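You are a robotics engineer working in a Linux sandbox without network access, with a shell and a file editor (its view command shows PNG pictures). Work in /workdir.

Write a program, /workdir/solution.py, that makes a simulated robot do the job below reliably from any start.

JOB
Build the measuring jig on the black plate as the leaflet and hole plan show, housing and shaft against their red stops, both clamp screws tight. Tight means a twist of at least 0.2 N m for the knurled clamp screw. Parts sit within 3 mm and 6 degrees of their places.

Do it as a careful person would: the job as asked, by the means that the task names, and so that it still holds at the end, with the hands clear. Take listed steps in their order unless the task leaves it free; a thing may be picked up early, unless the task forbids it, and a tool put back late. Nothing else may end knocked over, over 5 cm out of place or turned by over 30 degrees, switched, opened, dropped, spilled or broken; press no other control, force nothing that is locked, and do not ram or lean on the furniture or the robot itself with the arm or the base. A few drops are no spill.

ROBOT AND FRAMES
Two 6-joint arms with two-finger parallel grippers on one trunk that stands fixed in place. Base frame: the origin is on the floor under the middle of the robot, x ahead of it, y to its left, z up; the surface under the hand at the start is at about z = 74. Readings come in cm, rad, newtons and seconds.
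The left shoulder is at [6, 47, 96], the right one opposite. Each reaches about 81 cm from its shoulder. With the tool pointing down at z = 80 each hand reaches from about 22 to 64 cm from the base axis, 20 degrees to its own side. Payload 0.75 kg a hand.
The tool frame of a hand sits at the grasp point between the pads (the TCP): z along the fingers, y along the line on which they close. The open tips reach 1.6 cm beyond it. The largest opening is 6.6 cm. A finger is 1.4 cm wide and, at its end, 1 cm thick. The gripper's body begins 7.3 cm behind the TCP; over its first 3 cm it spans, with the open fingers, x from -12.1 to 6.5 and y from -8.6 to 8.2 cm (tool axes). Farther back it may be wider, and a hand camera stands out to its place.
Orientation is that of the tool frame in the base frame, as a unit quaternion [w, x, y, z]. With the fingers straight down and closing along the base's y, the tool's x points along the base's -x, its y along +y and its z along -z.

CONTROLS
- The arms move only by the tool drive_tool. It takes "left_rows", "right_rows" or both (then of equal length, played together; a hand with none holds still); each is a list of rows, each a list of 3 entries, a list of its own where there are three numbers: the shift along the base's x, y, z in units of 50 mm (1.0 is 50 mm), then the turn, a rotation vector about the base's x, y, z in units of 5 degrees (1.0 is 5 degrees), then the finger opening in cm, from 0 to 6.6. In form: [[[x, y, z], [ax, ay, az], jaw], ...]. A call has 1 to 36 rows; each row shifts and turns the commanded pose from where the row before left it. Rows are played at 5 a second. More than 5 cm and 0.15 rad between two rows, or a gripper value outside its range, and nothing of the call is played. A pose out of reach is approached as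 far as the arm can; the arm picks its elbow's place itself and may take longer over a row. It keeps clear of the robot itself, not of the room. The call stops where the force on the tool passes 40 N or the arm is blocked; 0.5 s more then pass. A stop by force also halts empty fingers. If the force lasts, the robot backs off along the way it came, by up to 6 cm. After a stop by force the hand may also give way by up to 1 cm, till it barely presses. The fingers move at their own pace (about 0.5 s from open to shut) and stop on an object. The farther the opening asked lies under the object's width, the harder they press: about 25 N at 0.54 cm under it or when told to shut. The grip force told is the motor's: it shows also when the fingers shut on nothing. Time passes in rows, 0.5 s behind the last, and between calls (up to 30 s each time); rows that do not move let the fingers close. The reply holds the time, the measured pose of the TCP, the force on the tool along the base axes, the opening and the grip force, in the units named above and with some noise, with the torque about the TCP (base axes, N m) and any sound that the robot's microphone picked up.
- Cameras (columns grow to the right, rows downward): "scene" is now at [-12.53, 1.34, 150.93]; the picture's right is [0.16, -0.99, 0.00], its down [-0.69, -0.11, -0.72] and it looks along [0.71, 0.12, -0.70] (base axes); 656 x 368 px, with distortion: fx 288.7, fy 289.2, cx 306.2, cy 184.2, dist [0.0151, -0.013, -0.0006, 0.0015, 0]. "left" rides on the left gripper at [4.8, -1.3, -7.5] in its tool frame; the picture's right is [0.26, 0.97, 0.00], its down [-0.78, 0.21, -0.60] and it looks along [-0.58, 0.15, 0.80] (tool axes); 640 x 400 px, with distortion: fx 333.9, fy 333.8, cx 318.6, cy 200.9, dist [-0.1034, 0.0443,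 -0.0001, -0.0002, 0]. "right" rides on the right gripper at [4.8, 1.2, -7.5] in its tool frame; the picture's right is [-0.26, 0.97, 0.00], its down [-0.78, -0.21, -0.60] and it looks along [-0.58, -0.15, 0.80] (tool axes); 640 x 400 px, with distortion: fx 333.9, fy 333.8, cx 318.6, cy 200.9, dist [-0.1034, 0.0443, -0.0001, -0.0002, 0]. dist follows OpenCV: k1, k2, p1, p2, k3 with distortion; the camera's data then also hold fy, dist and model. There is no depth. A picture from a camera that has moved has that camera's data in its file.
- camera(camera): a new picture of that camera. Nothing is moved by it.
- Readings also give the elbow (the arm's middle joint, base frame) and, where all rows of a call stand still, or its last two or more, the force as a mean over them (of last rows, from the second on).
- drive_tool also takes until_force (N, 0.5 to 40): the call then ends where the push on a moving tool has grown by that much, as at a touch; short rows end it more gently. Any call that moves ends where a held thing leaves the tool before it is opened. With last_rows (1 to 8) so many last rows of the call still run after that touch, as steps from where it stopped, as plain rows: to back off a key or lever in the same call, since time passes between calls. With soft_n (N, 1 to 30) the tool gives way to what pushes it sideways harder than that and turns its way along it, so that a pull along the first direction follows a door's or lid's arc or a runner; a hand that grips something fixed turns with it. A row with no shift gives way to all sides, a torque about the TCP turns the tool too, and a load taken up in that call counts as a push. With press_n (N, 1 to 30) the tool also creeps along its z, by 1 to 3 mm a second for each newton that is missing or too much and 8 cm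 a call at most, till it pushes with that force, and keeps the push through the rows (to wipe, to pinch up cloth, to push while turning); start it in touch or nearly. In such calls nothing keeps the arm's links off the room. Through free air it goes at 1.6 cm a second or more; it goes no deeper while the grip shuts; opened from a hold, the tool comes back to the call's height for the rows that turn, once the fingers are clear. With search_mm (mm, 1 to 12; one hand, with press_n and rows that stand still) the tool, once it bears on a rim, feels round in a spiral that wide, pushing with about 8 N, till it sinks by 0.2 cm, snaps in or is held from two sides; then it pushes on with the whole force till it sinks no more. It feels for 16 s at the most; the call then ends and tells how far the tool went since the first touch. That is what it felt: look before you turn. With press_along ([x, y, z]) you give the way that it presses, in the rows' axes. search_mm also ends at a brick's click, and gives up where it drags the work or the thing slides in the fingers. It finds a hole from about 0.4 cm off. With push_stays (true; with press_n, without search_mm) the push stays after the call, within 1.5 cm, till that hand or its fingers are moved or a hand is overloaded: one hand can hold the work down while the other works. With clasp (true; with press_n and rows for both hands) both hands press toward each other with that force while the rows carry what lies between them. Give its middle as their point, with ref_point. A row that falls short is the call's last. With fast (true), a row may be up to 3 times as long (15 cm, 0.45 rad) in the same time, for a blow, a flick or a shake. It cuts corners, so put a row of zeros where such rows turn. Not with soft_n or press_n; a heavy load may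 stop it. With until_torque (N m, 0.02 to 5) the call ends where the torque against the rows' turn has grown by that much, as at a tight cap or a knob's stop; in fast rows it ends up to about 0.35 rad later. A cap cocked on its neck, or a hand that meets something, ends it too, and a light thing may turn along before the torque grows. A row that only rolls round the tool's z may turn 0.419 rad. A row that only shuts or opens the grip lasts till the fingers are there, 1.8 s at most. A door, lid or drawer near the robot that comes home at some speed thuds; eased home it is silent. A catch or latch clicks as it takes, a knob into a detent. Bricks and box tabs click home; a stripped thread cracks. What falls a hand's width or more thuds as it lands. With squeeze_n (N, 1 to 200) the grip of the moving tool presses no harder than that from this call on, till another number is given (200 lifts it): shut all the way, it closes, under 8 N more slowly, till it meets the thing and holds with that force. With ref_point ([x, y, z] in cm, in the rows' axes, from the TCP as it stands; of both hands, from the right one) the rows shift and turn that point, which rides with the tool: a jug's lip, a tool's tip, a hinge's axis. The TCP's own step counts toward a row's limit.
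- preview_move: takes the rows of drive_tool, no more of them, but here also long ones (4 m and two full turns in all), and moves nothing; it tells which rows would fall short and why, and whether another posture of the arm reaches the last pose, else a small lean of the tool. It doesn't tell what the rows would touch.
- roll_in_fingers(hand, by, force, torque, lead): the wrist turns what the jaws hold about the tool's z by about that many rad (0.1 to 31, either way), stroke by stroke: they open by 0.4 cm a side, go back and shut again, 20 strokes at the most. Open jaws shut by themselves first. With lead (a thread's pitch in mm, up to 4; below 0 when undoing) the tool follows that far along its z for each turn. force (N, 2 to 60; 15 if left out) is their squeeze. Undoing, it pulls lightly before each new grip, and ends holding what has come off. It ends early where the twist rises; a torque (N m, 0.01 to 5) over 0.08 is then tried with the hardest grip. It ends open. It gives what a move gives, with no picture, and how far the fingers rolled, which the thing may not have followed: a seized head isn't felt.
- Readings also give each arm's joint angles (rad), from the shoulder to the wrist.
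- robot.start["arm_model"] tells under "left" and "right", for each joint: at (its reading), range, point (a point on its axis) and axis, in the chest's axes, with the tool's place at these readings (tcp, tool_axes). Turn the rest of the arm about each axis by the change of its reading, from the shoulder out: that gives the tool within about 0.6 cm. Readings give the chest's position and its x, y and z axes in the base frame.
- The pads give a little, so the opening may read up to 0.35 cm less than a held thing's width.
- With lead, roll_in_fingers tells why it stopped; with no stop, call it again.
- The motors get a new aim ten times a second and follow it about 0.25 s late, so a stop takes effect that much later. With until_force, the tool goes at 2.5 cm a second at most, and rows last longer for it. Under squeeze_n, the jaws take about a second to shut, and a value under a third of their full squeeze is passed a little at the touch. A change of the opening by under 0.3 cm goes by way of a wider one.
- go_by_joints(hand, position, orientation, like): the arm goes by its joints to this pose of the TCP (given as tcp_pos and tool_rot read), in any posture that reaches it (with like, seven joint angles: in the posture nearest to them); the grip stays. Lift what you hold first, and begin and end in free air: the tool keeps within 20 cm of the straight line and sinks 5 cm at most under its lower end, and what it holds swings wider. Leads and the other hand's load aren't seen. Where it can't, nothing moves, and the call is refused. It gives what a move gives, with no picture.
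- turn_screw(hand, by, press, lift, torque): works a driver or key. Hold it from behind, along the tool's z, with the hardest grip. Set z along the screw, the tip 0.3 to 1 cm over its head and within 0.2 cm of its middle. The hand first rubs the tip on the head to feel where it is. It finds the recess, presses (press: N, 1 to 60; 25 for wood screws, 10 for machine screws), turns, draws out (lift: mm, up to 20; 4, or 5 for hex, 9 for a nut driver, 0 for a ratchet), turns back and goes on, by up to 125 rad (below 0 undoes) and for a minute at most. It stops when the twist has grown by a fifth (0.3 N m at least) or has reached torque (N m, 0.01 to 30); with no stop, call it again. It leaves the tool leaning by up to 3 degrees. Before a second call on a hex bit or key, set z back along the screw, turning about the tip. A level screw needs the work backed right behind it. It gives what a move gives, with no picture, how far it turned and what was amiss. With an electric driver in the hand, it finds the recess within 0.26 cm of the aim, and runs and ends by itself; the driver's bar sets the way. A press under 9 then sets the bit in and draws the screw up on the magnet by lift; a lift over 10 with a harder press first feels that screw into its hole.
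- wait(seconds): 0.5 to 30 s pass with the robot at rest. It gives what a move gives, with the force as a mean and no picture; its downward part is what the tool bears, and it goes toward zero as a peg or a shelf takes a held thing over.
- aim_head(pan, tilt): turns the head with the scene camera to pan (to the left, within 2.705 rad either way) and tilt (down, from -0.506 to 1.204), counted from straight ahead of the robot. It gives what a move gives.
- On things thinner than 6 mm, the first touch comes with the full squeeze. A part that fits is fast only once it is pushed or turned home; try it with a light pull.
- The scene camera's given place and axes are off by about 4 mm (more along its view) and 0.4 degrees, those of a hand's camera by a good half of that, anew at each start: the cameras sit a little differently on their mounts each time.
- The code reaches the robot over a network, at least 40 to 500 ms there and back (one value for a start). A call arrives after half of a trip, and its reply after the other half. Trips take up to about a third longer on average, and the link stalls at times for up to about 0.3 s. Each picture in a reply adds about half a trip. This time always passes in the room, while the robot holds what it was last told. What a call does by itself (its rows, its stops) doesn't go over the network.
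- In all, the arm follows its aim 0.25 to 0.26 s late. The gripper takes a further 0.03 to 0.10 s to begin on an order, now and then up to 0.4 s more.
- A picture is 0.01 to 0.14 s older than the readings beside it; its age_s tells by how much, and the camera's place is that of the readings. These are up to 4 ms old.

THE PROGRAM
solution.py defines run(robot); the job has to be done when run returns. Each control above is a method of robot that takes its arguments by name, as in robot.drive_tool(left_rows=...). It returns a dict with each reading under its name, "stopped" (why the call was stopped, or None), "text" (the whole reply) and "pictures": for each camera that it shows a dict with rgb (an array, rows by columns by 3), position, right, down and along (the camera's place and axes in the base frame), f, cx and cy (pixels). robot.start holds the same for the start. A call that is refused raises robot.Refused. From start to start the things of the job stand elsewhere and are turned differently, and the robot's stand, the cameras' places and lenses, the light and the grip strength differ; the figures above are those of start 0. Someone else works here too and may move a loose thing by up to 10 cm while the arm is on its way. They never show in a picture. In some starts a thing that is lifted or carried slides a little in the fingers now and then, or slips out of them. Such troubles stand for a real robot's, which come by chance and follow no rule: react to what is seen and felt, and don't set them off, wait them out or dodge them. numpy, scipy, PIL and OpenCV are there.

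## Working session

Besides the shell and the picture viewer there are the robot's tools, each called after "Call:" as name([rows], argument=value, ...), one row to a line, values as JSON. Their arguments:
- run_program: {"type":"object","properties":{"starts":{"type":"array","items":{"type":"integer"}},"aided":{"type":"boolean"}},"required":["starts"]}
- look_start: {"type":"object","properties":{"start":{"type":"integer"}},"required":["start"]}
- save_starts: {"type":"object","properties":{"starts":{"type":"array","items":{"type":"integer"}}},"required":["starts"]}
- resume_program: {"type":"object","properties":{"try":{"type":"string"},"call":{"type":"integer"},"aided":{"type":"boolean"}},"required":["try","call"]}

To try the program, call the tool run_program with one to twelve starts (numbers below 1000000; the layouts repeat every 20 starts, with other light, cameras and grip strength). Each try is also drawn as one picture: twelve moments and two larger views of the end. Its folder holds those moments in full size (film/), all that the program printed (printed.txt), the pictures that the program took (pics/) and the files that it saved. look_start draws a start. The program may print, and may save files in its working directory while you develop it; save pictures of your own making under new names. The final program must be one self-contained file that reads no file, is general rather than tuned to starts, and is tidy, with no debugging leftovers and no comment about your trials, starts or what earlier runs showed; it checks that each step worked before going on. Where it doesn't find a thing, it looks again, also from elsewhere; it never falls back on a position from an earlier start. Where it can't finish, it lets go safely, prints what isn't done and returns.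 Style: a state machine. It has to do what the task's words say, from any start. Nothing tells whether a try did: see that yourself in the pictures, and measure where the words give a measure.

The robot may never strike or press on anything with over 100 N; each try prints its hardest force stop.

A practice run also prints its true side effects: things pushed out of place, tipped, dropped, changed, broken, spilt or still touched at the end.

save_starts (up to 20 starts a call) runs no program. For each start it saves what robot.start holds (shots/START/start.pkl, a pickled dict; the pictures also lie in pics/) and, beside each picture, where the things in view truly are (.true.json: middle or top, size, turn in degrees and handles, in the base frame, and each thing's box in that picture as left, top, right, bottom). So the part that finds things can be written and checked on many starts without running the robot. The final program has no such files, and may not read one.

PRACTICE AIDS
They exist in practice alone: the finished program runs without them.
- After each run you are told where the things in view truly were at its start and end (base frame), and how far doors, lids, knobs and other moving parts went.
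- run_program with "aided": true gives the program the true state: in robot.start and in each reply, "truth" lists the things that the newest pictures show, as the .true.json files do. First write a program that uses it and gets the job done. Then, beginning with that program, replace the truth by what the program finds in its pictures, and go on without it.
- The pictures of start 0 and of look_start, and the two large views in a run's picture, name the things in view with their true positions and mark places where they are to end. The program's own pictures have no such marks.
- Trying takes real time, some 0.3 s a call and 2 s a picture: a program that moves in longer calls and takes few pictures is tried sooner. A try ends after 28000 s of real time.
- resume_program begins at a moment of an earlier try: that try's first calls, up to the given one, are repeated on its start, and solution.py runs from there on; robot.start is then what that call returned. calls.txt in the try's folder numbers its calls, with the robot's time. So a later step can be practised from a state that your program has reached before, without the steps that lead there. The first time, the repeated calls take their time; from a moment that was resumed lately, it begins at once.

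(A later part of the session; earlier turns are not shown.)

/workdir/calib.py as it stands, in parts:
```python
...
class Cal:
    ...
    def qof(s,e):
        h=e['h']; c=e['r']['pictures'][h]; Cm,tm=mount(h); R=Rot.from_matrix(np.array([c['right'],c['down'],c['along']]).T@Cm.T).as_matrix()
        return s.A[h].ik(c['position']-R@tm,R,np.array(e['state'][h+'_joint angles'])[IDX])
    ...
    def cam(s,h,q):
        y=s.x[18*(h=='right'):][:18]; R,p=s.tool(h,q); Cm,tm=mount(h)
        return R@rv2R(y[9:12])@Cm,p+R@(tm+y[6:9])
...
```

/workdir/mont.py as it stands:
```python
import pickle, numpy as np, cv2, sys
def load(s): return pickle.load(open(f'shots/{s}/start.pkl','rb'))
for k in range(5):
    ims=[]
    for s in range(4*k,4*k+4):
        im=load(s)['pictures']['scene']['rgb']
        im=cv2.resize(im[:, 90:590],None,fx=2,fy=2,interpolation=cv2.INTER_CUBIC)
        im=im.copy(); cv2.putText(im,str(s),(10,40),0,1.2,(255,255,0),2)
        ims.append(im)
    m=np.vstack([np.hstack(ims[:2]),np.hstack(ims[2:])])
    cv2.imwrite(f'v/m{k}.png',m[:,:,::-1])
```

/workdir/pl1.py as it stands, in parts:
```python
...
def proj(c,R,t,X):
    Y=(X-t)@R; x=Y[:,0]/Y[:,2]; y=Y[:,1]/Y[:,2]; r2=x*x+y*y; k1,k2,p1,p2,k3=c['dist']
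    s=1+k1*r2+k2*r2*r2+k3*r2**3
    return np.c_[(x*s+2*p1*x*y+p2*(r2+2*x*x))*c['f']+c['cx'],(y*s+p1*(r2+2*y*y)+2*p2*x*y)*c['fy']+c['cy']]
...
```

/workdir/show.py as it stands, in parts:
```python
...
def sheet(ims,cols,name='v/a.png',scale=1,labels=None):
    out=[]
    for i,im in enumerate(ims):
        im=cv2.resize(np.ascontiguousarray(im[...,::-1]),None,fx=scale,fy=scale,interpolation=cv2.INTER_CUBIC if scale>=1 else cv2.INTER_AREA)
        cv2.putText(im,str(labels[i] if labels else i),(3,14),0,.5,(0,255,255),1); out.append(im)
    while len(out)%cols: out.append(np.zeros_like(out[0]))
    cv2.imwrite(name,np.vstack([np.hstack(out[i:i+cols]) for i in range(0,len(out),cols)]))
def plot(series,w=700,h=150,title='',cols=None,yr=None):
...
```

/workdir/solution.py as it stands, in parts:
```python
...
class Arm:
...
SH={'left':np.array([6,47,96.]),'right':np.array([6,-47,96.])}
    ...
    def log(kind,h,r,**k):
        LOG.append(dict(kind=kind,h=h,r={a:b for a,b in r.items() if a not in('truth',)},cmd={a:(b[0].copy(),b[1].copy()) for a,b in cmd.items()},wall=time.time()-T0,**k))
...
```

View /workdir/v/a.png

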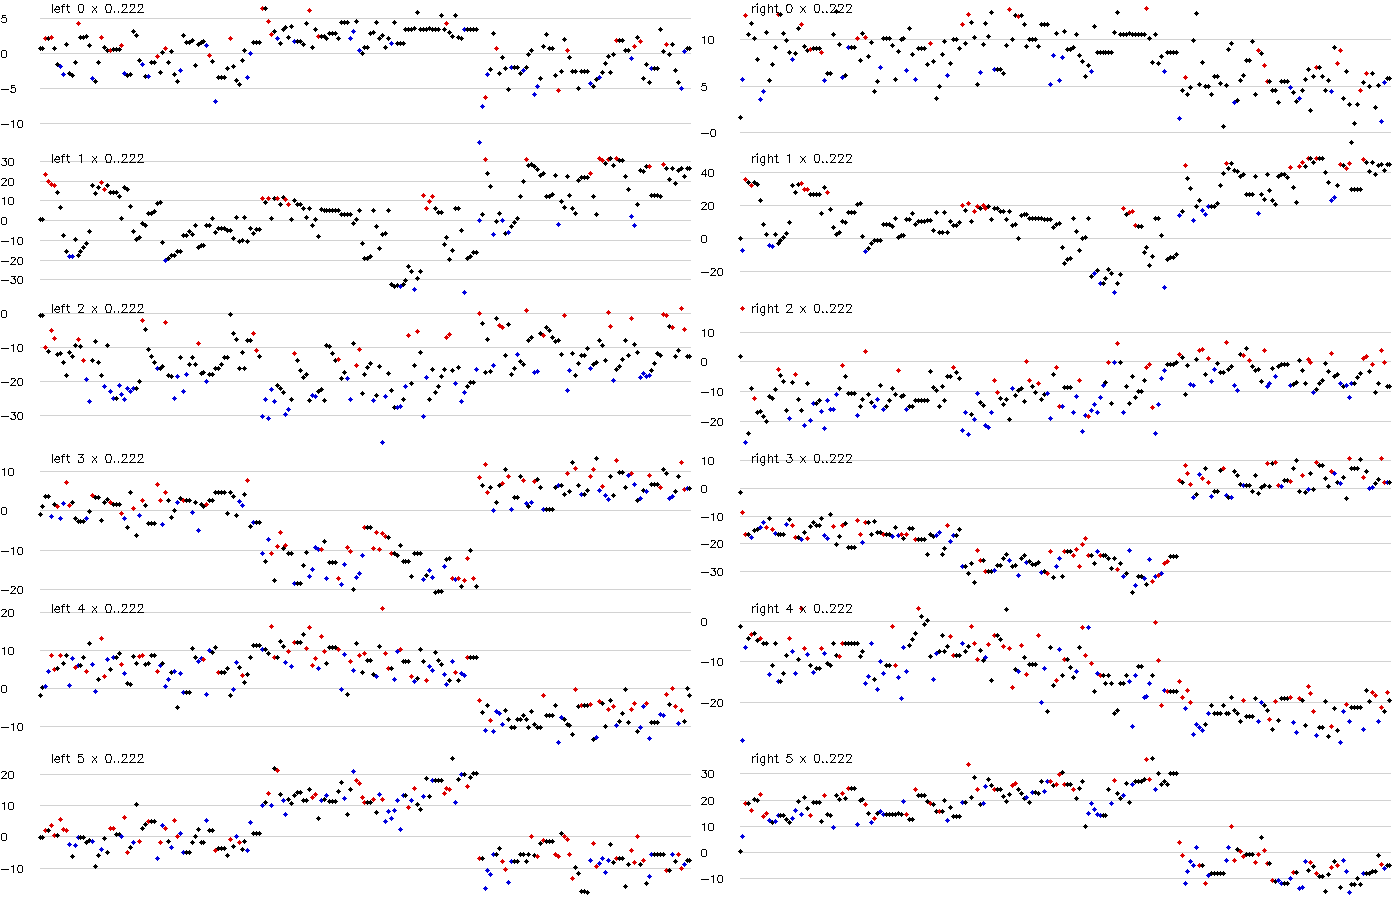

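```bash
cd /workdir; cat > t1.py <<'E'
from calib import *
from show import *
ims=[]
for run in (1,5,6):
    C=pickle.load(open(f'C{run}.pkl','rb'))
    n=0
    for e in C.L:
        if e['kind']=='pic' and isinstance(e['tag'],dict) and e['tag']['name'][:3] in('ste','whi'):
            c=e['r']['pictures'][e['h']]; R,t=C.cam(e['h'],C.qof(e)); u=proj(c,R,t,np.array([e['tag']['centre']]))[0]
            im=cv2.getRectSubPix(c['rgb'],(150,150),tuple(map(float,u)))[::-1,::-1]
            l=np.log(cv2.GaussianBlur(im.astype(np.float32),(0,0),.8)+6); a=l[...,0]-l[...,1]; b=l[...,2]-l[...,1]; v=l[...,1]
            f=np.dstack([128+(a-np.median(a))*250,128+(v-np.median(v))*200,128+(b-np.median(b))*400]).clip(0,255).astype(np.uint8)
            ims.append(np.hstack([im,f]))
print(len(ims)); sheet(ims[:24],4,scale=1.5)
E
python3 t1.py
```

```text
20
```

View /workdir/v/a.png

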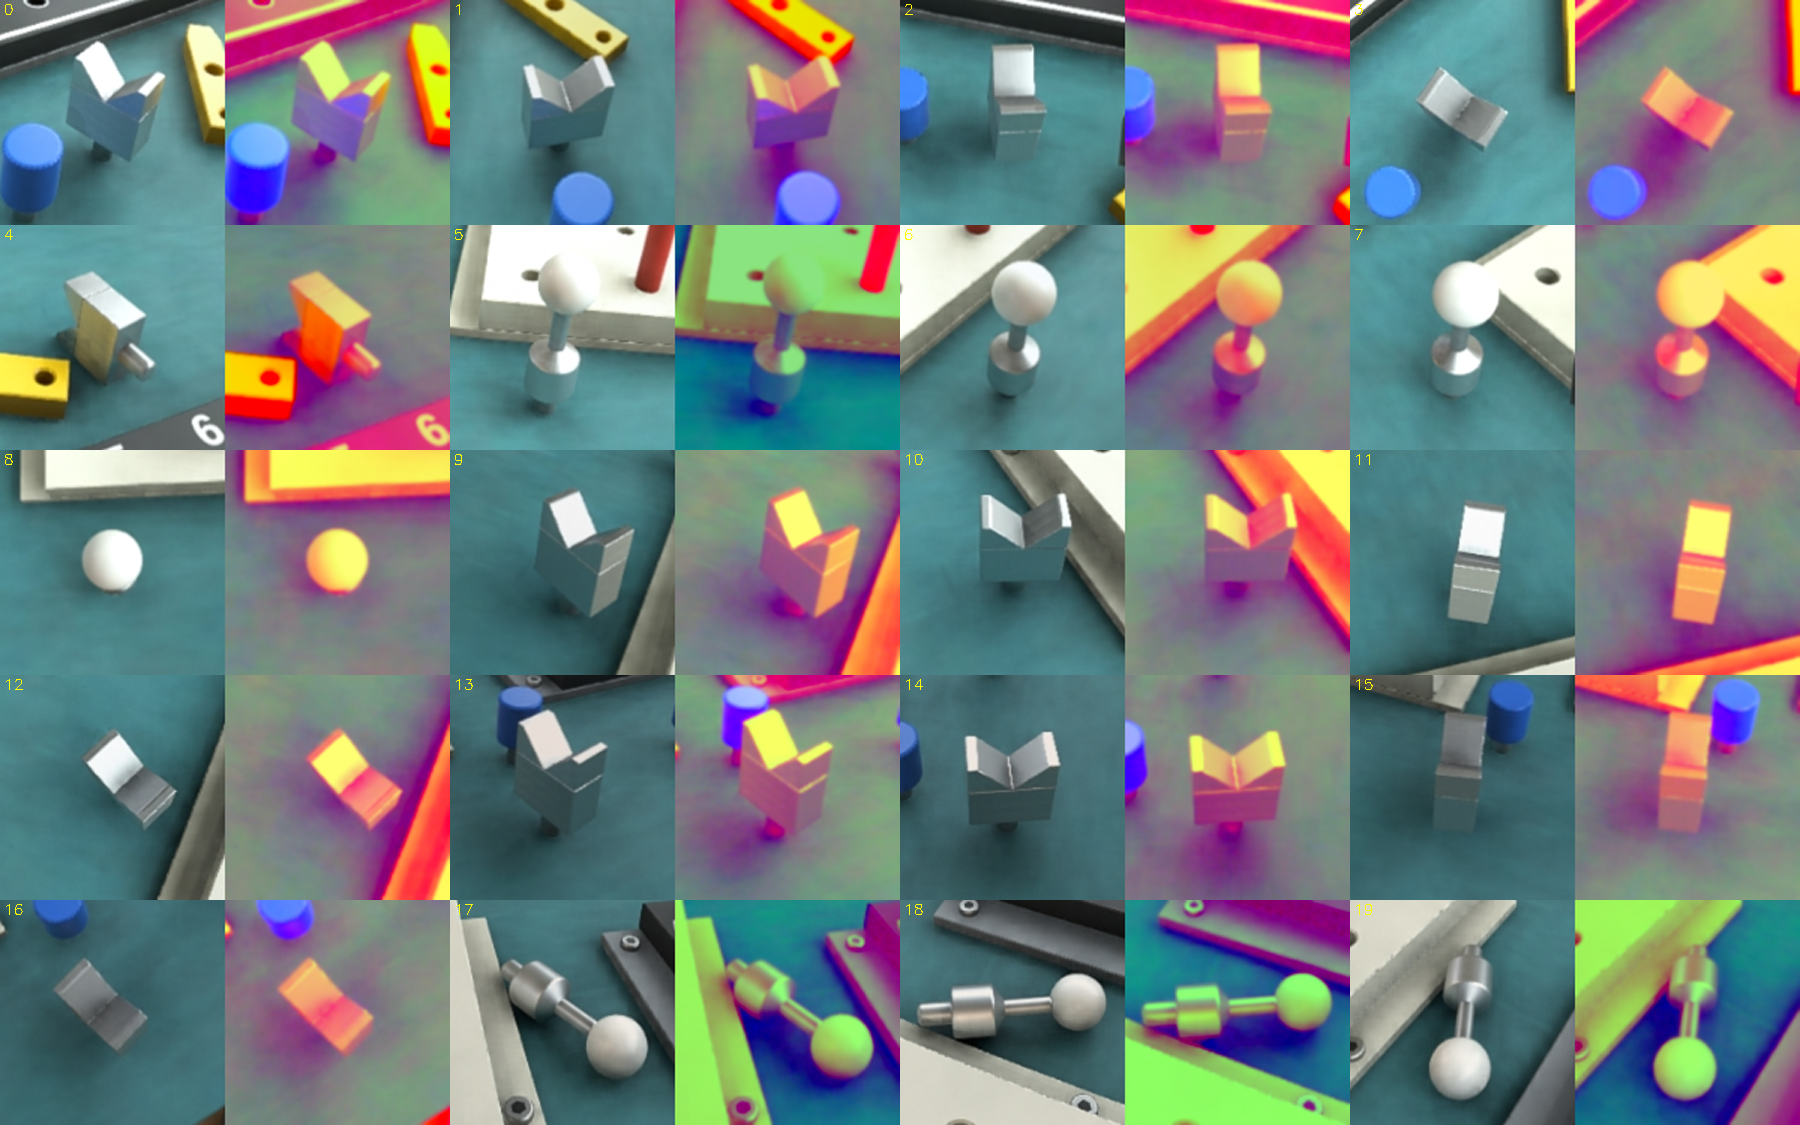

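```bash
cd /workdir; python3 -c "
import pickle
from show import *
ims=[pickle.load(open(f'shots/{s}/start.pkl','rb'))['pictures']['scene']['rgb'][20:340,90:570] for s in (2,4,9,10,11,16)]
sheet(ims,3,scale=1.35,labels=[2,4,9,10,11,16])"
```

```text
(no output)
```

View /workdir/v/a.png

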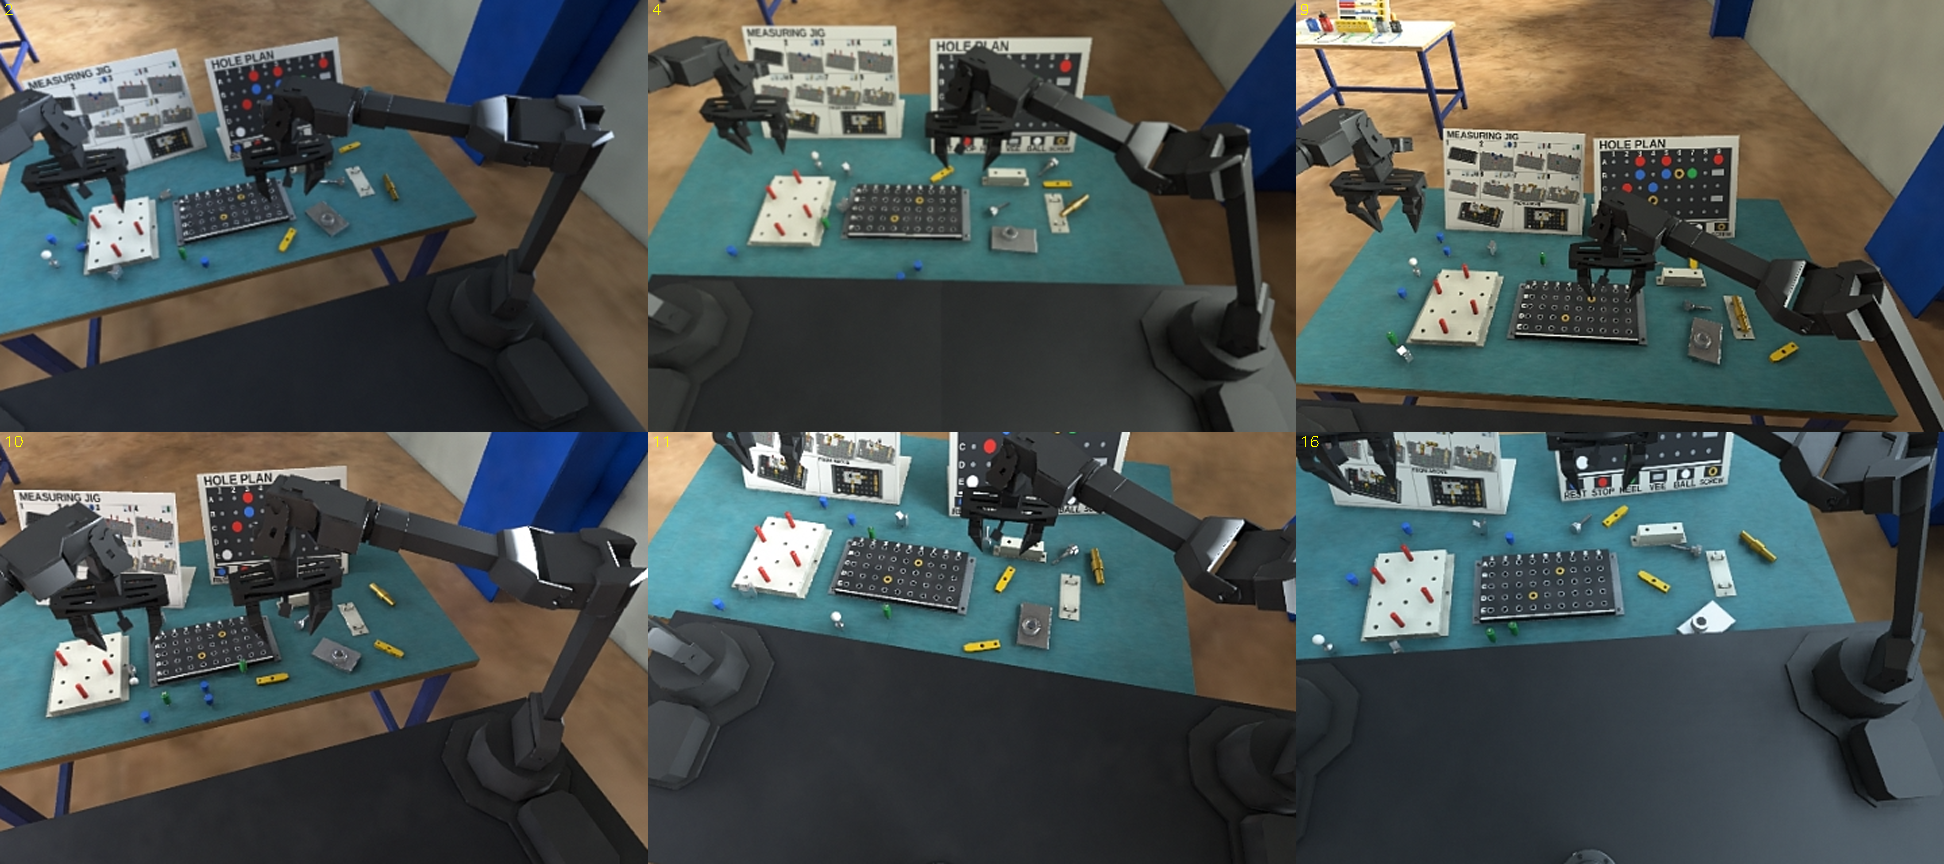

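```bash
mkdir -p /workdir/src /workdir/old && cd /workdir && mv fr*.py cal.py cal.pkl mont.py t1.py old/ 2>/dev/null; cp solution.py old/explore5.py
cat > src/s10_geometry.py <<'E'
"""Builds the measuring jig on the hole plate with two soft arms and three cameras.

Lengths are in cm and angles in rad. Poses are 4x4 matrices, often stacked along leading axes.
The world frame is the plate's: origin in the middle of its top face, x away from the robot,
y to the left and z up.
"""
import heapq
import itertools

import cv2
import numpy as np
from scipy.optimize import least_squares
from scipy.spatial.transform import Rotation

X, Y, Z = 0, 1, 2
DEG = np.pi / 180


# ---------------------------------------------------------------------------------------------
# Geometry
# ---------------------------------------------------------------------------------------------

def turn(axis, angle):
    """Pose(s) that turn about one coordinate axis."""
    angle = np.asarray(angle, float)
    i, j = (axis + 1) % 3, (axis + 2) % 3
    out = np.zeros(angle.shape + (4, 4))
    out[..., axis, axis] = out[..., 3, 3] = 1
    out[..., i, i] = out[..., j, j] = np.cos(angle)
    out[..., j, i] = np.sin(angle)
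    out[..., i, j] = -np.sin(angle)
    return out


def shift(x=0.0, y=0.0, z=0.0):
    """Pose(s) that only shift."""
    offset = np.stack(np.broadcast_arrays(x, y, z), -1)
    out = np.tile(np.eye(4), offset.shape[:-1] + (1, 1))
    out[..., :3, 3] = offset
    return out


def pose_from(rotation, position):
    out = shift(*position)
    out[:3, :3] = rotation
    return out


def place(pose):
    return pose[..., :3, 3]


def inverse(pose):
    out = np.zeros_like(pose)
    out[..., :3, :3] = np.swapaxes(pose[..., :3, :3], -1, -2)
    out[..., :3, 3] = -(out[..., :3, :3] @ pose[..., :3, 3:])[..., 0]
    out[..., 3, 3] = 1
    return out


def apply(pose, points):
    """Points (n, 3) carried by the pose(s)."""
    return points @ np.swapaxes(pose[..., :3, :3], -1, -2) + pose[..., None, :3, 3]


def nudged(pose, step):
    """The pose shifted by step[:3] and turned about its own origin by step[3:], in outer axes."""
    rotation = Rotation.from_rotvec(step[3:]).as_matrix()
    return pose_from(rotation @ pose[:3, :3], place(pose) + step[:3])


def gap(start, end):
    """The step for which nudged(start, step) is end."""
    rotation = end[..., :3, :3] @ np.swapaxes(start[..., :3, :3], -1, -2)
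    return np.concatenate([place(end) - place(start), Rotation.from_matrix(rotation).as_rotvec()], -1)


def length(vectors):
    return np.sqrt((vectors * vectors).sum(-1))


def unit(vectors):
    return vectors / np.maximum(length(vectors), 1e-9)[..., None]


def grid(*axes):
    """All combinations of the given values, one to a row."""
    return np.stack(np.meshgrid(*axes, indexing='ij'), -1).reshape(-1, len(axes)).astype(float)


# ---------------------------------------------------------------------------------------------
# Kinematics, in the frame of a shoulder. Joints: waist, upper arm from the vertical, bend of
# the elbow, roll of the forearm, pitch of the wrist, spin of the hand.
# ---------------------------------------------------------------------------------------------

UPPER_ARM, FOREARM, HAND = 30.594, 30.0, 19.97
ELBOW_CRANK = 0.1974
JOINT_LOW = np.array([-2.2, -1.2, 0.25, -2.0, 0.25, -2.98])
JOINT_HIGH = np.array([2.2, 1.38, 2.7, 2.0, 2.13, 2.98])
FLANGE = turn(Y, np.pi / 2)


def links(joints):
    """Poses of elbow, wrist and tool."""
    waist, upper, bend, roll, pitch, spin = np.moveaxis(joints, -1, 0)
    elbow = turn(Z, waist) @ turn(Y, upper) @ shift(z=UPPER_ARM) @ turn(Y, bend - np.pi / 2)
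    wrist = elbow @ shift(x=FOREARM) @ turn(X, roll)
    return elbow, wrist, wrist @ turn(Y, pitch) @ turn(X, spin) @ FLANGE @ shift(z=HAND)


def forward(joints):
    return links(joints)[2]


def backward(tool):
    """Joints for the tool pose(s); beyond the reach the elbow comes out straight."""
    wrist = place(tool) - HAND * tool[..., :3, Z]
    waist = np.arctan2(wrist[..., Y], wrist[..., X])
    span = np.clip(length(wrist), 1.0, UPPER_ARM + FOREARM)
    bend = np.arccos(np.clip((span ** 2 - UPPER_ARM ** 2 - FOREARM ** 2) / (2 * UPPER_ARM * FOREARM), -1, 1))
    upper = (np.arctan2(length(wrist[..., :2]), wrist[..., Z])
             - np.arctan2(FOREARM * np.sin(bend), UPPER_ARM + FOREARM * np.cos(bend)))
    rest = turn(Y, np.pi / 2 - upper - bend) @ turn(Z, -waist) @ tool @ FLANGE.T
    return np.stack([waist, upper, bend, np.arctan2(rest[..., 1, 0], -rest[..., 2, 0]),
                     np.arccos(np.clip(rest[..., 0, 0], -1, 1)), np.arctan2(rest[..., 0, 1], rest[..., 0, 2])], -1)


def weight_torques(joints, load=0.0):
    """Rough torque (N m) of the arm's weight and of a load (kg) about each joint."""
    elbow, wrist, tool = links(joints)
    torques = np.zeros(np.shape(joints))
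    weights = [(place(elbow) / 2, 0.8, 1), ((place(elbow) + place(wrist)) / 2, 0.75, 2),
               ((place(wrist) + place(tool)) / 2, 0.8, 4), (place(tool), load, 4)]
    axes = [(1, elbow[..., :3, Y], 0.0), (2, elbow[..., :3, Y], place(elbow)),
            (3, wrist[..., :3, X], place(wrist)), (4, wrist[..., :3, Y], place(wrist))]
    for (centre, mass, last), (joint, axis, pivot) in itertools.product(weights, axes):
        if joint <= last:
            lever = centre - pivot
            torques[..., joint] += 0.0981 * mass * (lever[..., X] * axis[..., Y] - lever[..., Y] * axis[..., X])
    return torques
E
cat > src/dev_log.py <<'E'


# ---- development only ----
import pickle, time, os
class Logged:
    def __init__(s, robot):
        s.r = robot; s.start = robot.start; s.Refused = robot.Refused; s.log = [('start', {}, robot.start)]; s.t0 = time.time()
    def __getattr__(s, name):
        f = getattr(s.r, name)
        def call(**kw):
            try: out = f(**kw)
            except s.Refused as e:
                s.log.append((name, kw, e.args)); raise
            s.log.append((name, kw, out)); return out
        return call
    def note(s, *a): s.log.append(('note', a, None))
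    def save(s): pickle.dump(s.log, open('log.pkl', 'wb'))
E
cat > src/x6.py <<'E'
def run(robot):
    robot = Logged(robot)
    try: exp(robot)
    finally: robot.save()
def exp(robot):
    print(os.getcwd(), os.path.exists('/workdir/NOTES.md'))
    h='left'; SH=np.array([6,47,96.])
    def rd(r):
        q=r[h+'_tool_rot']; T=pose_from(Rotation.from_quat(q[1:]+q[:1]).as_matrix(),np.array(r[h+'_tcp_pos'])-SH); return backward(T)
    S={}
    def gbj(q):
        T=forward(q); qq=Rotation.from_matrix(T[:3,:3]).as_quat()
        r=robot.go_by_joints(hand=h,position=(place(T)+SH).tolist(),orientation=[qq[3],*qq[:3]]); S['aim']=q.copy(); robot.note('gbj',q.copy(),rd(r),r['clock']); return r
    def mv(q,n=1,still=0,tag='',**kw):
        P=forward(np.linspace(S['aim'],q,n+1)); st=gap(P[:-1],P[1:])
        rows=[[(s[:3]/5).tolist(),(s[3:]/DEG/5).tolist(),6.6] for s in st]+[[[0,0,0],[0,0,0],6.6]]*still
        r=robot.drive_tool(left_rows=rows,**kw); S['aim']=q.copy(); robot.note('mv'+tag,q.copy(),rd(r),r['clock'])
        for k in r:
            if 'reach' in k: print(k,r[k],q)
        return r
    DOWN=turn(Y,np.pi)
    for T in (shift(30,-20,-8)@DOWN, shift(48,-42,-8)@turn(Z,-.7)@turn(Y,-.7)@DOWN, shift(24,-15,-8)@turn(Z,.6)@turn(Y,.4)@DOWN):
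        q=backward(T); r=gbj(q); print(np.round((q-rd(r))*1e3,1),r['clock'])
        r=mv(q,still=2); print(np.round((q-rd(r))*1e3,1))
        for sg in (1,-1,1,-1):
            mv(q-sg*np.array([.05,.05,.05,.05,.05,.05]),2); r=mv(q,3,tag='a'); a=np.round((q-rd(r))*1e3,1); r=mv(q,tag='b'); print(sg,a,np.round((q-rd(r))*1e3,1))
        for k in list(range(1,7))+list(range(5,-7,-1)):
            mv(q+k*np.array([.001,0,0,.002,.002,.002]),tag='s')
        for k in list(range(1,11))+list(range(9,-11,-1)):
            mv(q+k*np.array([0,.004,-.003,0,0,0]),tag='t')
    q=backward(shift(45,-42,-8)@turn(Z,-.75)@turn(Y,-.6)@DOWN); gbj(q)
    for b in np.arange(.7,-.01,-.05):
        q=q.copy(); q[1]+=(q[2]-b)/2; q[2]=b; r=mv(q,2,tag='r'); print(round(b,2),np.round((q-rd(r))*1e3,1))
E
cat src/s10_geometry.py src/dev_log.py src/x6.py > solution.py
python3 -c "
exec(open('src/s10_geometry.py').read())
import pickle
L=pickle.load(open('runs/005_start15/log.pkl','rb'))
for e in L[5:200:60]:
  r=e['r']
  for h,s in(('left',-1),('right',1)):
    q=np.array(r[h+'_joint angles'])[[0,1,3,4,5,6]]*[s,1,1,s,1,s]+[0,ELBOW_CRANK,-ELBOW_CRANK,0,0,0]
    T=forward(q); print((place(T)+[6,-47*s,96]-r[h+'_tcp_pos']).round(2),np.abs(backward(T)-q).max(),weight_torques(q).round(2))
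"
```

```text
[-0.02  0.02 -0.06] 2.220446049250313e-16 [ 0.    5.73  2.89 -0.02 -0.05  0.  ]
[ 0.06  0.01 -0.  ] 1.1102230246251565e-16 [ 0.    5.67  2.91  0.01 -0.04  0.  ]
[ 0.07  0.01 -0.04] 4.440892098500626e-16 [0.   5.83 3.3  0.03 0.12 0.  ]
[0.04 0.06 0.04] 2.220446049250313e-16 [ 0.    5.77  3.32 -0.05  0.12  0.  ]
[ 0.08 -0.02 -0.03] 3.3306690738754696e-16 [0.   7.78 3.52 0.04 0.31 0.  ]
[-0.    0.02 -0.  ] 2.220446049250313e-16 [ 0.    7.95  3.5  -0.06  0.17  0.  ]
[ 0.08 -0.01  0.03] 2.220446049250313e-16 [ 0.    3.53  2.58  0.12 -0.15  0.  ]
[0.06 0.03 0.05] 4.440892098500626e-16 [ 0.    3.29  2.68 -0.15 -0.1   0.  ]
```

Call:
run_program(starts=[0])

```text
start 0: the program crashed; ended at 174 s after 188 calls; force stops 0; side effects: none; picture: runs/006_start0/film.png
truly, at the start (base frame, cm): blue rest post middle [29.5, 18.0, 75.6], turned -150.0 degrees; blue rest post middle [34.1, 18.3, 75.6], turned 170.0 degrees; blue rest post middle [32.1, 22.2, 75.6], turned 133.0 degrees; red stop pin middle [37.6, 35.0, 77.7], turned -90.0 degrees; red stop pin middle [43.2, 29.6, 77.7], turned -82.0 degrees; red stop pin middle [48.8, 40.4, 77.7], turned -74.0 degrees; red stop pin middle [54.4, 35.0, 77.7], turned -66.0 degrees; green heel post middle [34.0, 3.1, 76.5], turned -118.0 degrees; green heel post middle [40.2, 22.7, 76.5], turned 110.0 degrees; steel vee block middle [55.0, 50.3, 76.1], turned 138.0 degrees; steel vee block middle [62.9, 25.6, 76.1], turned -178.0 degrees; white reference ball middle [31.1, 12.5, 77.3], turned -119.0 degrees; aluminium bearing housing middle [40.8, -23.1, 75.4], turned -153.0 degrees; brass shaft middle [49.9, -38.1, 75.2], turned -57.0 degrees; yellow clamp strap middle [33.0, -35.6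, 74.5], turned -77.0 degrees; yellow clamp strap middle [52.5, -14.1, 74.5], turned 19.0 degrees
truly, at the end (base frame, cm): blue rest post middle [29.5, 18.0, 75.6], turned -150.0 degrees; blue rest post middle [34.1, 18.3, 75.6], turned 170.0 degrees; blue rest post middle [32.1, 22.2, 75.6], turned 133.0 degrees; red stop pin middle [37.6, 35.0, 77.7], turned -90.0 degrees; red stop pin middle [43.2, 29.6, 77.7], turned -82.0 degrees; red stop pin middle [48.8, 40.4, 77.7], turned -74.0 degrees; red stop pin middle [54.4, 35.0, 77.7], turned -66.0 degrees; green heel post middle [34.0, 3.1, 76.5], turned -118.0 degrees; green heel post middle [40.2, 22.7, 76.5], turned 110.0 degrees; steel vee block middle [55.0, 50.3, 76.1], turned 138.0 degrees; steel vee block middle [62.9, 25.6, 76.1], turned -178.0 degrees; white reference ball middle [31.1, 12.5, 77.3], turned -119.0 degrees; aluminium bearing housing middle [40.8, -23.1, 75.4], turned -153.0 degrees; brass shaft middle [49.9, -38.1, 75.2], turned -57.0 degrees; yellow clamp strap middle [33.0, -35.6, 74.5], turned -77.0 degrees; yellow clamp strap middle [52.5, -14.1, 74.5], turned 19.0 degrees
/workdir/runs/006_start0 True
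[ -2.5 -28.1   2.8   1.3  -5.2   0.7] 1.4
[ -2.8 -27.6   0.8   1.3  -3.7  -1.5]
1 [ 2.  -2.8  2.4  2.7  4.3 -3.5] [ 1.5 -3.8  2.3  2.   2.6 -3.6]
-1 [ -6.7 -34.3 -12.9  -2.4  -4.4  -5.3] [ -5.2 -33.9 -12.1   0.3  -1.7  -7.4]
1 [ 3.9 -2.6  1.7  1.3  6.4  3.2] [ 3.4 -3.6  1.6  0.7  4.8  3. ]
-1 [ -3.7 -34.7  -9.9  -1.   -8.7  -7.1] [ -1.2 -32.5 -10.   -1.6  -6.2  -6.3]
[ -3.3  -4.1 -18.3   2.5  -5.4  -0.8] 58.8
[ -3.6  -4.7 -16.5   4.3  -3.3  -1.2]
1 [  0.4  -6.   -0.3   9.1  -3.9 -11.7] [-0.4 -7.  -1.2 -1.4 -5.9  2.7]
-1 [ -1.9 -47.4 -15.6  -2.2  -2.1  -2.5] [ -1.3 -46.4 -16.9  -3.7   2.6   1.3]
1 [ 5.9 -5.9 -1.6 -0.7  2.1  9.9] [ 5.4 -6.8 -3.4 -2.5  2.5 10.8]
-1 [ -2.  -48.9 -19.4  -1.    3.   -5.4] [ -2.  -48.4 -18.3   1.9   4.5  -8.3]
[  1.6 -32.3   4.   -3.5   9.3  -9.8] 116.6
[  1.9 -26.7  -1.2  -1.6   5.9   0.9]
1 [ 1.2 -1.2  2.1  4.3  3.2  1.5] [ 0.2 -1.3 -0.7  3.7  3.4  2.3]
-1 [ -3.3 -32.4  -8.6  -8.9  -4.8  -1.7] [ -0.2 -31.   -7.5  -9.2  -4.    3.2]
1 [ 1.7 -3.4  3.8  2.8  3.4  4.6] [ 1.8 -3.6  2.   1.   4.   3.3]
-1 [  1.1 -32.9  -8.4  -2.6  -3.4  -1.1] [  2.6 -29.7  -8.3  -3.8   0.2   0.5]
Traceback (most recent call last):
  File "solution.py", line 160, in run
    try: exp(robot)
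         ~~~^^^^^^^
  File "solution.py", line 190, in exp
    q=q.copy(); q[1]+=(q[2]-b)/2; q[2]=b; r=mv(q,2,tag='r'); print(round(b,2),np.round((q-rd(r))*1e3,1))
                                            ~~^^^^^^^^^^^^^
  File "solution.py", line 174, in mv
    r=robot.drive_tool(left_rows=rows,**kw); S['aim']=q.copy(); robot.note('mv'+tag,q.copy(),rd(r),r['clock'])
  File "solution.py", line 151, in call
    try: out = f(**kw)
               ~^^^^^^
Refused: row 1 steps farther than a row can; nothing moved
```

```bash
cd /workdir; cat > t.py <<'E'
exec(open('src/s10_geometry.py').read())
import pickle
from show import *
np.set_printoptions(precision=1,suppress=True,linewidth=200)
L=pickle.load(open('runs/006_start0/log.pkl','rb'))
rows=[]
for a,b in zip(L,L[1:]):
    if b[0]=='note':
        r=a[2]; qj=np.array(r['left_joint angles'])[[0,1,3,4,5,6]]*[-1,1,1,-1,1,-1]+[0,ELBOW_CRANK,-ELBOW_CRANK,0,0,0]
        rows.append((b[1][0],b[1][1],b[1][2],qj,np.array(r['left_tcp_pos'])))
d=np.array([r[2]-r[3] for r in rows]); print('pose-vs-joint',d.std(0)*1e3, np.std([place(forward(r[3]))+[6,47,96]-r[4] for r in rows],0)*10)
for r in rows:
    if r[0] in('mvb','gbj'): print(r[0],(r[1]-r[3])*1e3,weight_torques(r[3]))
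ims=[]
for tag,js in(('mvs',(0,3,4,5)),('mvt',(1,2))):
    R=[r for r in rows if r[0]==tag]; n=len(R)//3
    for j in js:
        for k in range(3):
            S=R[k*n:k*n+n]; c=np.array([r[1][j] for r in S]); q=np.array([r[3][j] for r in S])
            ims.append(plot([(range(n),(c-c[0])*1e3),(range(n),(q-c[0])*1e3)],w=450,h=140,title=f'joint {j}'))
sheet(ims,3,labels=['']*18)
E
python3 t.py
```

```text
pose-vs-joint [0.8 0.8 1.  1.5 1.1 1.9] [0.3 0.3 0.4]
gbj [ -3.  -30.2   6.8   2.   -9.   -3. ] [ 0.   5.1  2.8  0.  -0.   0. ]
mvb [ 2.  -6.2  4.8  2.   2.  -3. ] [0.  5.  2.9 0.  0.  0. ]
mvb [ -5.  -36.2  -9.2   0.   -4.   -9. ] [ 0.   5.1  2.8 -0.  -0.   0. ]
mvb [ 4.  -4.2  2.8  0.   3.   2. ] [ 0.   5.   2.9 -0.   0.   0. ]
mvb [ -2.  -36.2  -6.2   0.   -9.   -7. ] [ 0.   5.1  2.8 -0.  -0.   0. ]
gbj [ -2.6  -5.4 -16.6   3.9  -7.   -0.5] [ 0.   8.1  3.6 -0.   0.5  0. ]
mvb [-0.6 -8.4  0.4 -0.1 -6.   1.5] [ 0.   8.2  3.6 -0.   0.5  0. ]
mvb [ -0.6 -47.4 -13.6  -2.1  -0.   -2.5] [ 0.   8.2  3.5 -0.   0.5  0. ]
mvb [ 6.4 -8.4 -0.6 -2.1  1.   8.5] [ 0.   8.2  3.6 -0.   0.5  0. ]
mvb [ -0.6 -49.4 -18.6  -0.1   5.   -5.5] [ 0.   8.2  3.5 -0.   0.5  0. ]
gbj [  1.4 -33.3   4.6  -2.1   9.3 -11.3] [ 0.   4.3  2.4  0.2 -0.2  0. ]
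mvb [-0.6 -1.3 -0.4  4.9  2.3 -1.3] [ 0.   4.2  2.5  0.2 -0.2  0. ]
mvb [ -2.6 -33.3  -5.4  -9.1  -4.7  -1.3] [ 0.   4.3  2.4  0.2 -0.3  0. ]
mvb [ 1.4 -5.3  3.6  1.9  4.3  4.7] [ 0.   4.2  2.5  0.2 -0.2  0. ]
mvb [  1.4 -31.3  -7.4  -2.1  -1.7  -1.3] [ 0.   4.3  2.4  0.2 -0.3  0. ]
gbj [ -1.1  -9.2 -10.   -3.8 -11.2  12. ] [ 0.   8.   3.6 -0.   0.4  0. ]
```

View /workdir/v/a.png

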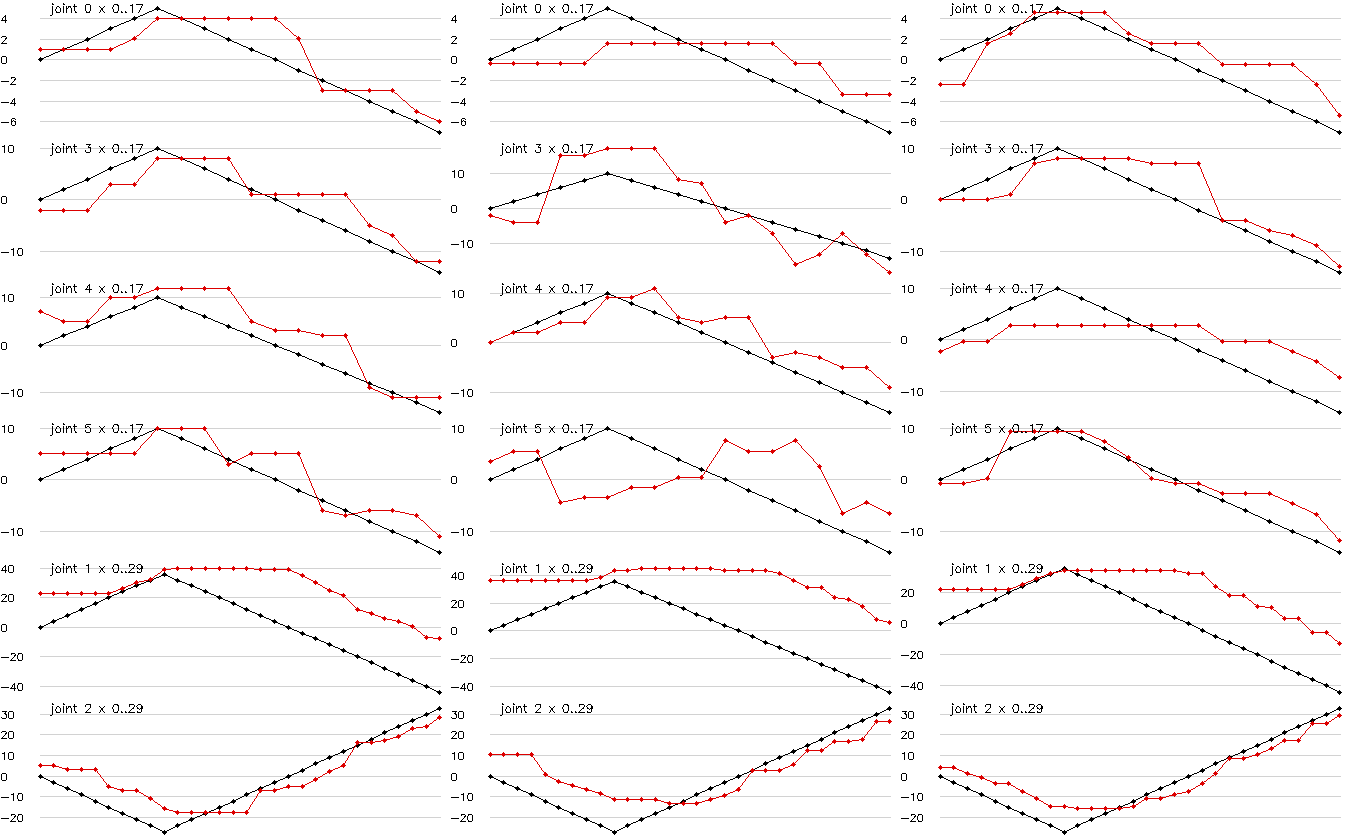

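```bash
cd /workdir; cat >> t.py <<'E'
for tag in('mvs','mvt'):
  R=[r for r in rows if r[0]==tag]; n=len(R)//3
  for k in (0,1):
    print(tag,k)
    for r in R[k*n:k*n+n][:18]:
        qc=r[1].copy(); qc[1:3]=r[3][1:3]; T=forward(qc); B=turn(Z,qc[0])[:3,:3]
        print((r[4]-[6,47,96]-place(T))@B*10, (r[3]-r[1])*1e3, gap(T,forward(r[3]))[3:]@B*1e3)
E
python3 t.py | tail -76
```

```text
mvs 0
[-1.9 -0.   0. ] [ 1.  34.2  6.2 -2.   7.   5. ] [-1.9  7.  -2.8]
[-0.8 -0.7  0.5] [ 0.  32.2  6.2 -4.   3.   3. ] [-3.4  3.1 -0.7]
[-0.5 -1.3 -0.1] [-1.  30.2  6.2 -6.   1.   1. ] [-4.9  1.1  1.5]
[-0.8 -1.   0.1] [-2.  30.2  6.2 -3.   4.  -1. ] [-2.4  4.   0.8]
[-1.2 -1.3 -0.2] [-2.  30.2  4.2 -5.   2.  -3. ] [-3.9  2.   3.9]
[-0.7 -0.7 -0.1] [-1.  30.2  4.2 -2.   2.   0. ] [-1.6  2.   0.2]
[-0.9  0.3  0.2] [ 0.  30.2  4.2 -0.   4.   2. ] [-0.1  4.1 -2. ]
[-1.9  0.9 -0.1] [ 1.  30.2  2.2  2.   6.   4. ] [ 1.5  6.1 -4.1]
[-2.   1.3  0. ] [ 2.  30.2  2.2  4.   8.  -1. ] [3.3 8.  0.7]
[-1.3  0.9  0.1] [ 3.  29.2  2.2 -1.   3.   3. ] [-0.9  3.1  0.6]
[-1.2  1.6  0.2] [ 4.  29.2  2.2  1.   3.   5. ] [ 0.6  3.1 -1.6]
[-2.   2.  -0.3] [ 3.  29.2  0.2  3.   5.   7. ] [ 2.2  5.1 -5.7]
[-2.1  0.7  0. ] [-1.  29.2  0.2  5.   6.  -2. ] [ 4.2  6.  -1.9]
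[-2.3  1.   0.1] [ 0.  29.2  0.2  7.   8.  -1. ] [ 5.7  8.  -3. ]
[-0.5  0.4  0.1] [ 1.  29.2  0.2  3.  -1.   2. ] [ 2.4 -1.  -2.7]
[-0.8  0.9  0.1] [ 2.  29.2  0.2  3.  -1.   4. ] [ 2.4 -1.  -3.7]
[-0.5  0.3  0.5] [ 1.  29.2  2.2 -0.   1.   5. ] [-0.1  1.  -4. ]
[-1.2  0.7 -0.3] [ 1.  27.2  2.2  2.   3.   3. ] [ 1.6  3.  -3.2]
mvs 1
[-0.2  0.1  0.6] [-0.4 49.4 11.6 -1.9  0.   3.5] [ 0.4  0.1 -2.3]
[-0.  -0.8  0.1] [-1.4 47.4 11.6 -5.9  0.   3.5] [-3.2  0.1 -1.5]
[ 0.2 -1.6  0.8] [-2.4 47.4 11.6 -7.9 -2.   1.5] [-6.2 -1.9 -0. ]
[-0.1 -0.7  0.6] [ -3.4  47.4   9.6   9.1  -2.  -10.5] [ 1.8 -2.2  0.8]
[ 0.4 -1.5  1.2] [ -4.4  47.4   9.6   7.1  -4.  -11.5] [-0.6 -4.2  1.4]
[-0.5 -1.8 -0.1] [ -3.4  45.4   9.6   7.1  -1.  -13.5] [-1.7 -1.3  4.2]
[-0.6 -1.   0.1] [-2.4 45.4  9.6  9.1  1.  -9.5] [2.4 0.8 1.1]
[-1.1 -0.2 -0.4] [-1.4 45.4  7.6 11.1  5.  -7.5] [ 5.5  4.9 -0.2]
[-0.4 -0.1  0.2] [-0.4 45.4  7.6  4.1  1.  -3.5] [1.5 1.  0.6]
[-0.8  0.6 -0.9] [ 0.6 43.4  7.6  5.1  2.  -1.5] [ 3.6  2.  -0.4]
[-1.5  0.4 -1. ] [ 1.6 43.4  7.6 -3.9  5.   7.5] [ 1.1  5.2 -2.5]
[-1.6  1.3 -0.8] [ 2.6 43.4  7.6  0.1  7.   7.5] [ 4.7  7.2 -3.2]
[-0.5  1.5  0.4] [ 3.6 43.4  7.6 -2.9  1.   9.5] [ 3.1  1.2 -2.6]
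[-0.8  1.7 -0.4] [ 2.6 42.4  7.6 -9.9  4.  13.5] [-0.6  4.2 -3.5]
[-0.8  1.9  0. ] [ 3.6 42.4  7.6 -4.9  5.  10.5] [ 2.   5.2 -2.4]
[-1.2  1.3 -0.2] [ 1.6 42.4  6.6  3.1  5.   3.5] [ 4.9  5.1 -2.4]
[-1.2  1.2 -0.3] [ 2.6 42.4  6.6 -0.9  7.   7.5] [ 3.8  7.1 -2.8]
[-0.9  1.6  0.6] [ 3.6 42.4  6.6 -3.9  5.   7.5] [ 1.1  5.1 -0.5]
mvt 0
[-0.1 -1.6  0.1] [-2.  23.2  5.2 -7.  -2.   0. ] [-5.7 -1.9  2. ]
[-0.2 -1.   0.2] [ 0.  19.2  8.2 -7.  -2.   2. ] [-5.8 -2.   2. ]
[-0.8 -0.9 -0.2] [ 0.  15.2  9.2 -7.  -2.   2. ] [-5.8 -2.   2. ]
[-0.4 -0.9 -0.2] [ 0.  11.2 12.2 -7.  -2.   2. ] [-5.8 -2.   2. ]
[ 0.1 -0.9  0. ] [ 0.   7.2 15.2 -7.  -2.   2. ] [-5.8 -2.   2. ]
[ 0.3 -0.5 -0.1] [ 0.   3.2 10.2 -2.  -2.   0. ] [-1.6 -2.   1.1]
[-0.5 -0.2 -0. ] [ 0.   2.2 11.2 -2.  -2.   0. ] [-1.6 -2.   1.1]
[ 0.1 -0.2  0.2] [ 0.   2.2 14.2 -2.  -2.   0. ] [-1.6 -2.   1.1]
[-0.5 -0.2 -0. ] [ 0.   0.2 13.2 -2.  -2.   0. ] [-1.6 -2.   1.1]
[ 0.3 -0.1  0. ] [ 0.   3.2 11.2 -2.  -2.   0. ] [-1.6 -2.   1.1]
[-0.1  0.  -0. ] [ 0.   8.2  6.2 -2.  -2.   0. ] [-1.6 -2.   1.1]
[-0.  -0.1  0.1] [ 0.  12.2  3.2 -2.  -2.   0. ] [-1.6 -2.   1.1]
[-0.1 -0.1  0.1] [ 0.  16.2  0.2 -2.   0.   0. ] [-1.6  0.   1.1]
[-0.2 -0.1 -0. ] [ 0.  20.2 -2.8 -2.   0.   0. ] [-1.6  0.   1.1]
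[-0.7 -0.1 -0. ] [ 0.  24.2 -5.8 -2.   2.   0. ] [-1.6  2.   1.1]
[-1.5 -0.1 -0. ] [ 0.  28.2 -8.8 -2.   4.   0. ] [-1.6  4.   1.1]
[-0.3 -0.1 -0.1] [ 0.  31.2 -0.8 -2.   0.   0. ] [-1.6  0.   1.2]
[-0.5 -0.1 -0.2] [ 0.  35.2 -3.8 -2.   0.   0. ] [-1.6  0.   1.2]
mvt 1
[ 0.3 -2.   0.3] [-2.4 36.4 10.6 -4.9 -5.   0.5] [-4.2 -4.9 -0.7]
[ 0.1 -1.6  0.4] [-2.4 32.4 13.6 -4.9 -3.   0.5] [-4.1 -2.9 -0.7]
[ 0.4 -1.4  0.8] [-0.4 28.4 16.6 -4.9 -3.   2.5] [-2.9 -2.9 -0.3]
[ 0.4 -0.8  1.1] [-0.4 24.4 19.6 -4.9 -5.   2.5] [-3.  -4.9 -0.3]
[-0.2 -0.4  0.6] [-0.4 20.4 12.6  0.1  0.   2.5] [ 1.6  0.1 -2.4]
[-0.2 -0.1  0.9] [-0.4 16.4 12.6  0.1  2.   2.5] [ 1.6  2.1 -2.3]
[-0.7 -0.1  0.3] [-0.4 12.4 13.6  0.1  2.   2.5] [ 1.6  2.1 -2.3]
[-0.5 -0.1  0.3] [-0.4  8.4 14.6  0.1  2.   2.5] [ 1.6  2.1 -2.3]
[-0.3 -0.1 -0.1] [-0.4  6.4 15.6  0.1  0.   2.5] [ 1.6  0.1 -2.4]
[-0.3 -0.1 -0. ] [-0.4  7.4 15.6  0.1 -1.   0.5] [ 0.4 -0.9 -0.9]
[-0.1  0.   0.1] [-0.4 11.4 12.6  0.1 -1.   2.5] [ 1.6 -0.9 -2.4]
[0.2 0.  1.5] [-0.4 17.4  9.6  0.1 -1.   2.5] [ 1.6 -0.9 -2.4]
[0.1 0.  1.4] [-0.4 21.4  6.6  0.1 -1.   2.5] [ 1.6 -0.9 -2.4]
[-0.7  0.1  0.4] [-0.4 25.4  1.6  0.1  0.   2.5] [ 1.6  0.1 -2.4]
[-1.1  0.1  0.2] [-0.4 29.4 -1.4  0.1  4.   2.5] [ 1.7  4.1 -2.3]
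[-1.3  0.   0.2] [-0.4 33.4 -4.4  0.1  6.   2.5] [ 1.7  6.1 -2.2]
[-1.3 -0.1  0.4] [-0.4 37.4 -5.4  0.1  7.   2.5] [ 1.7  7.1 -2.2]
[-1.5 -0.1 -0.5] [-0.4 39.4 -6.4  0.1  9.   2.5] [ 1.7  9.1 -2.1]
```

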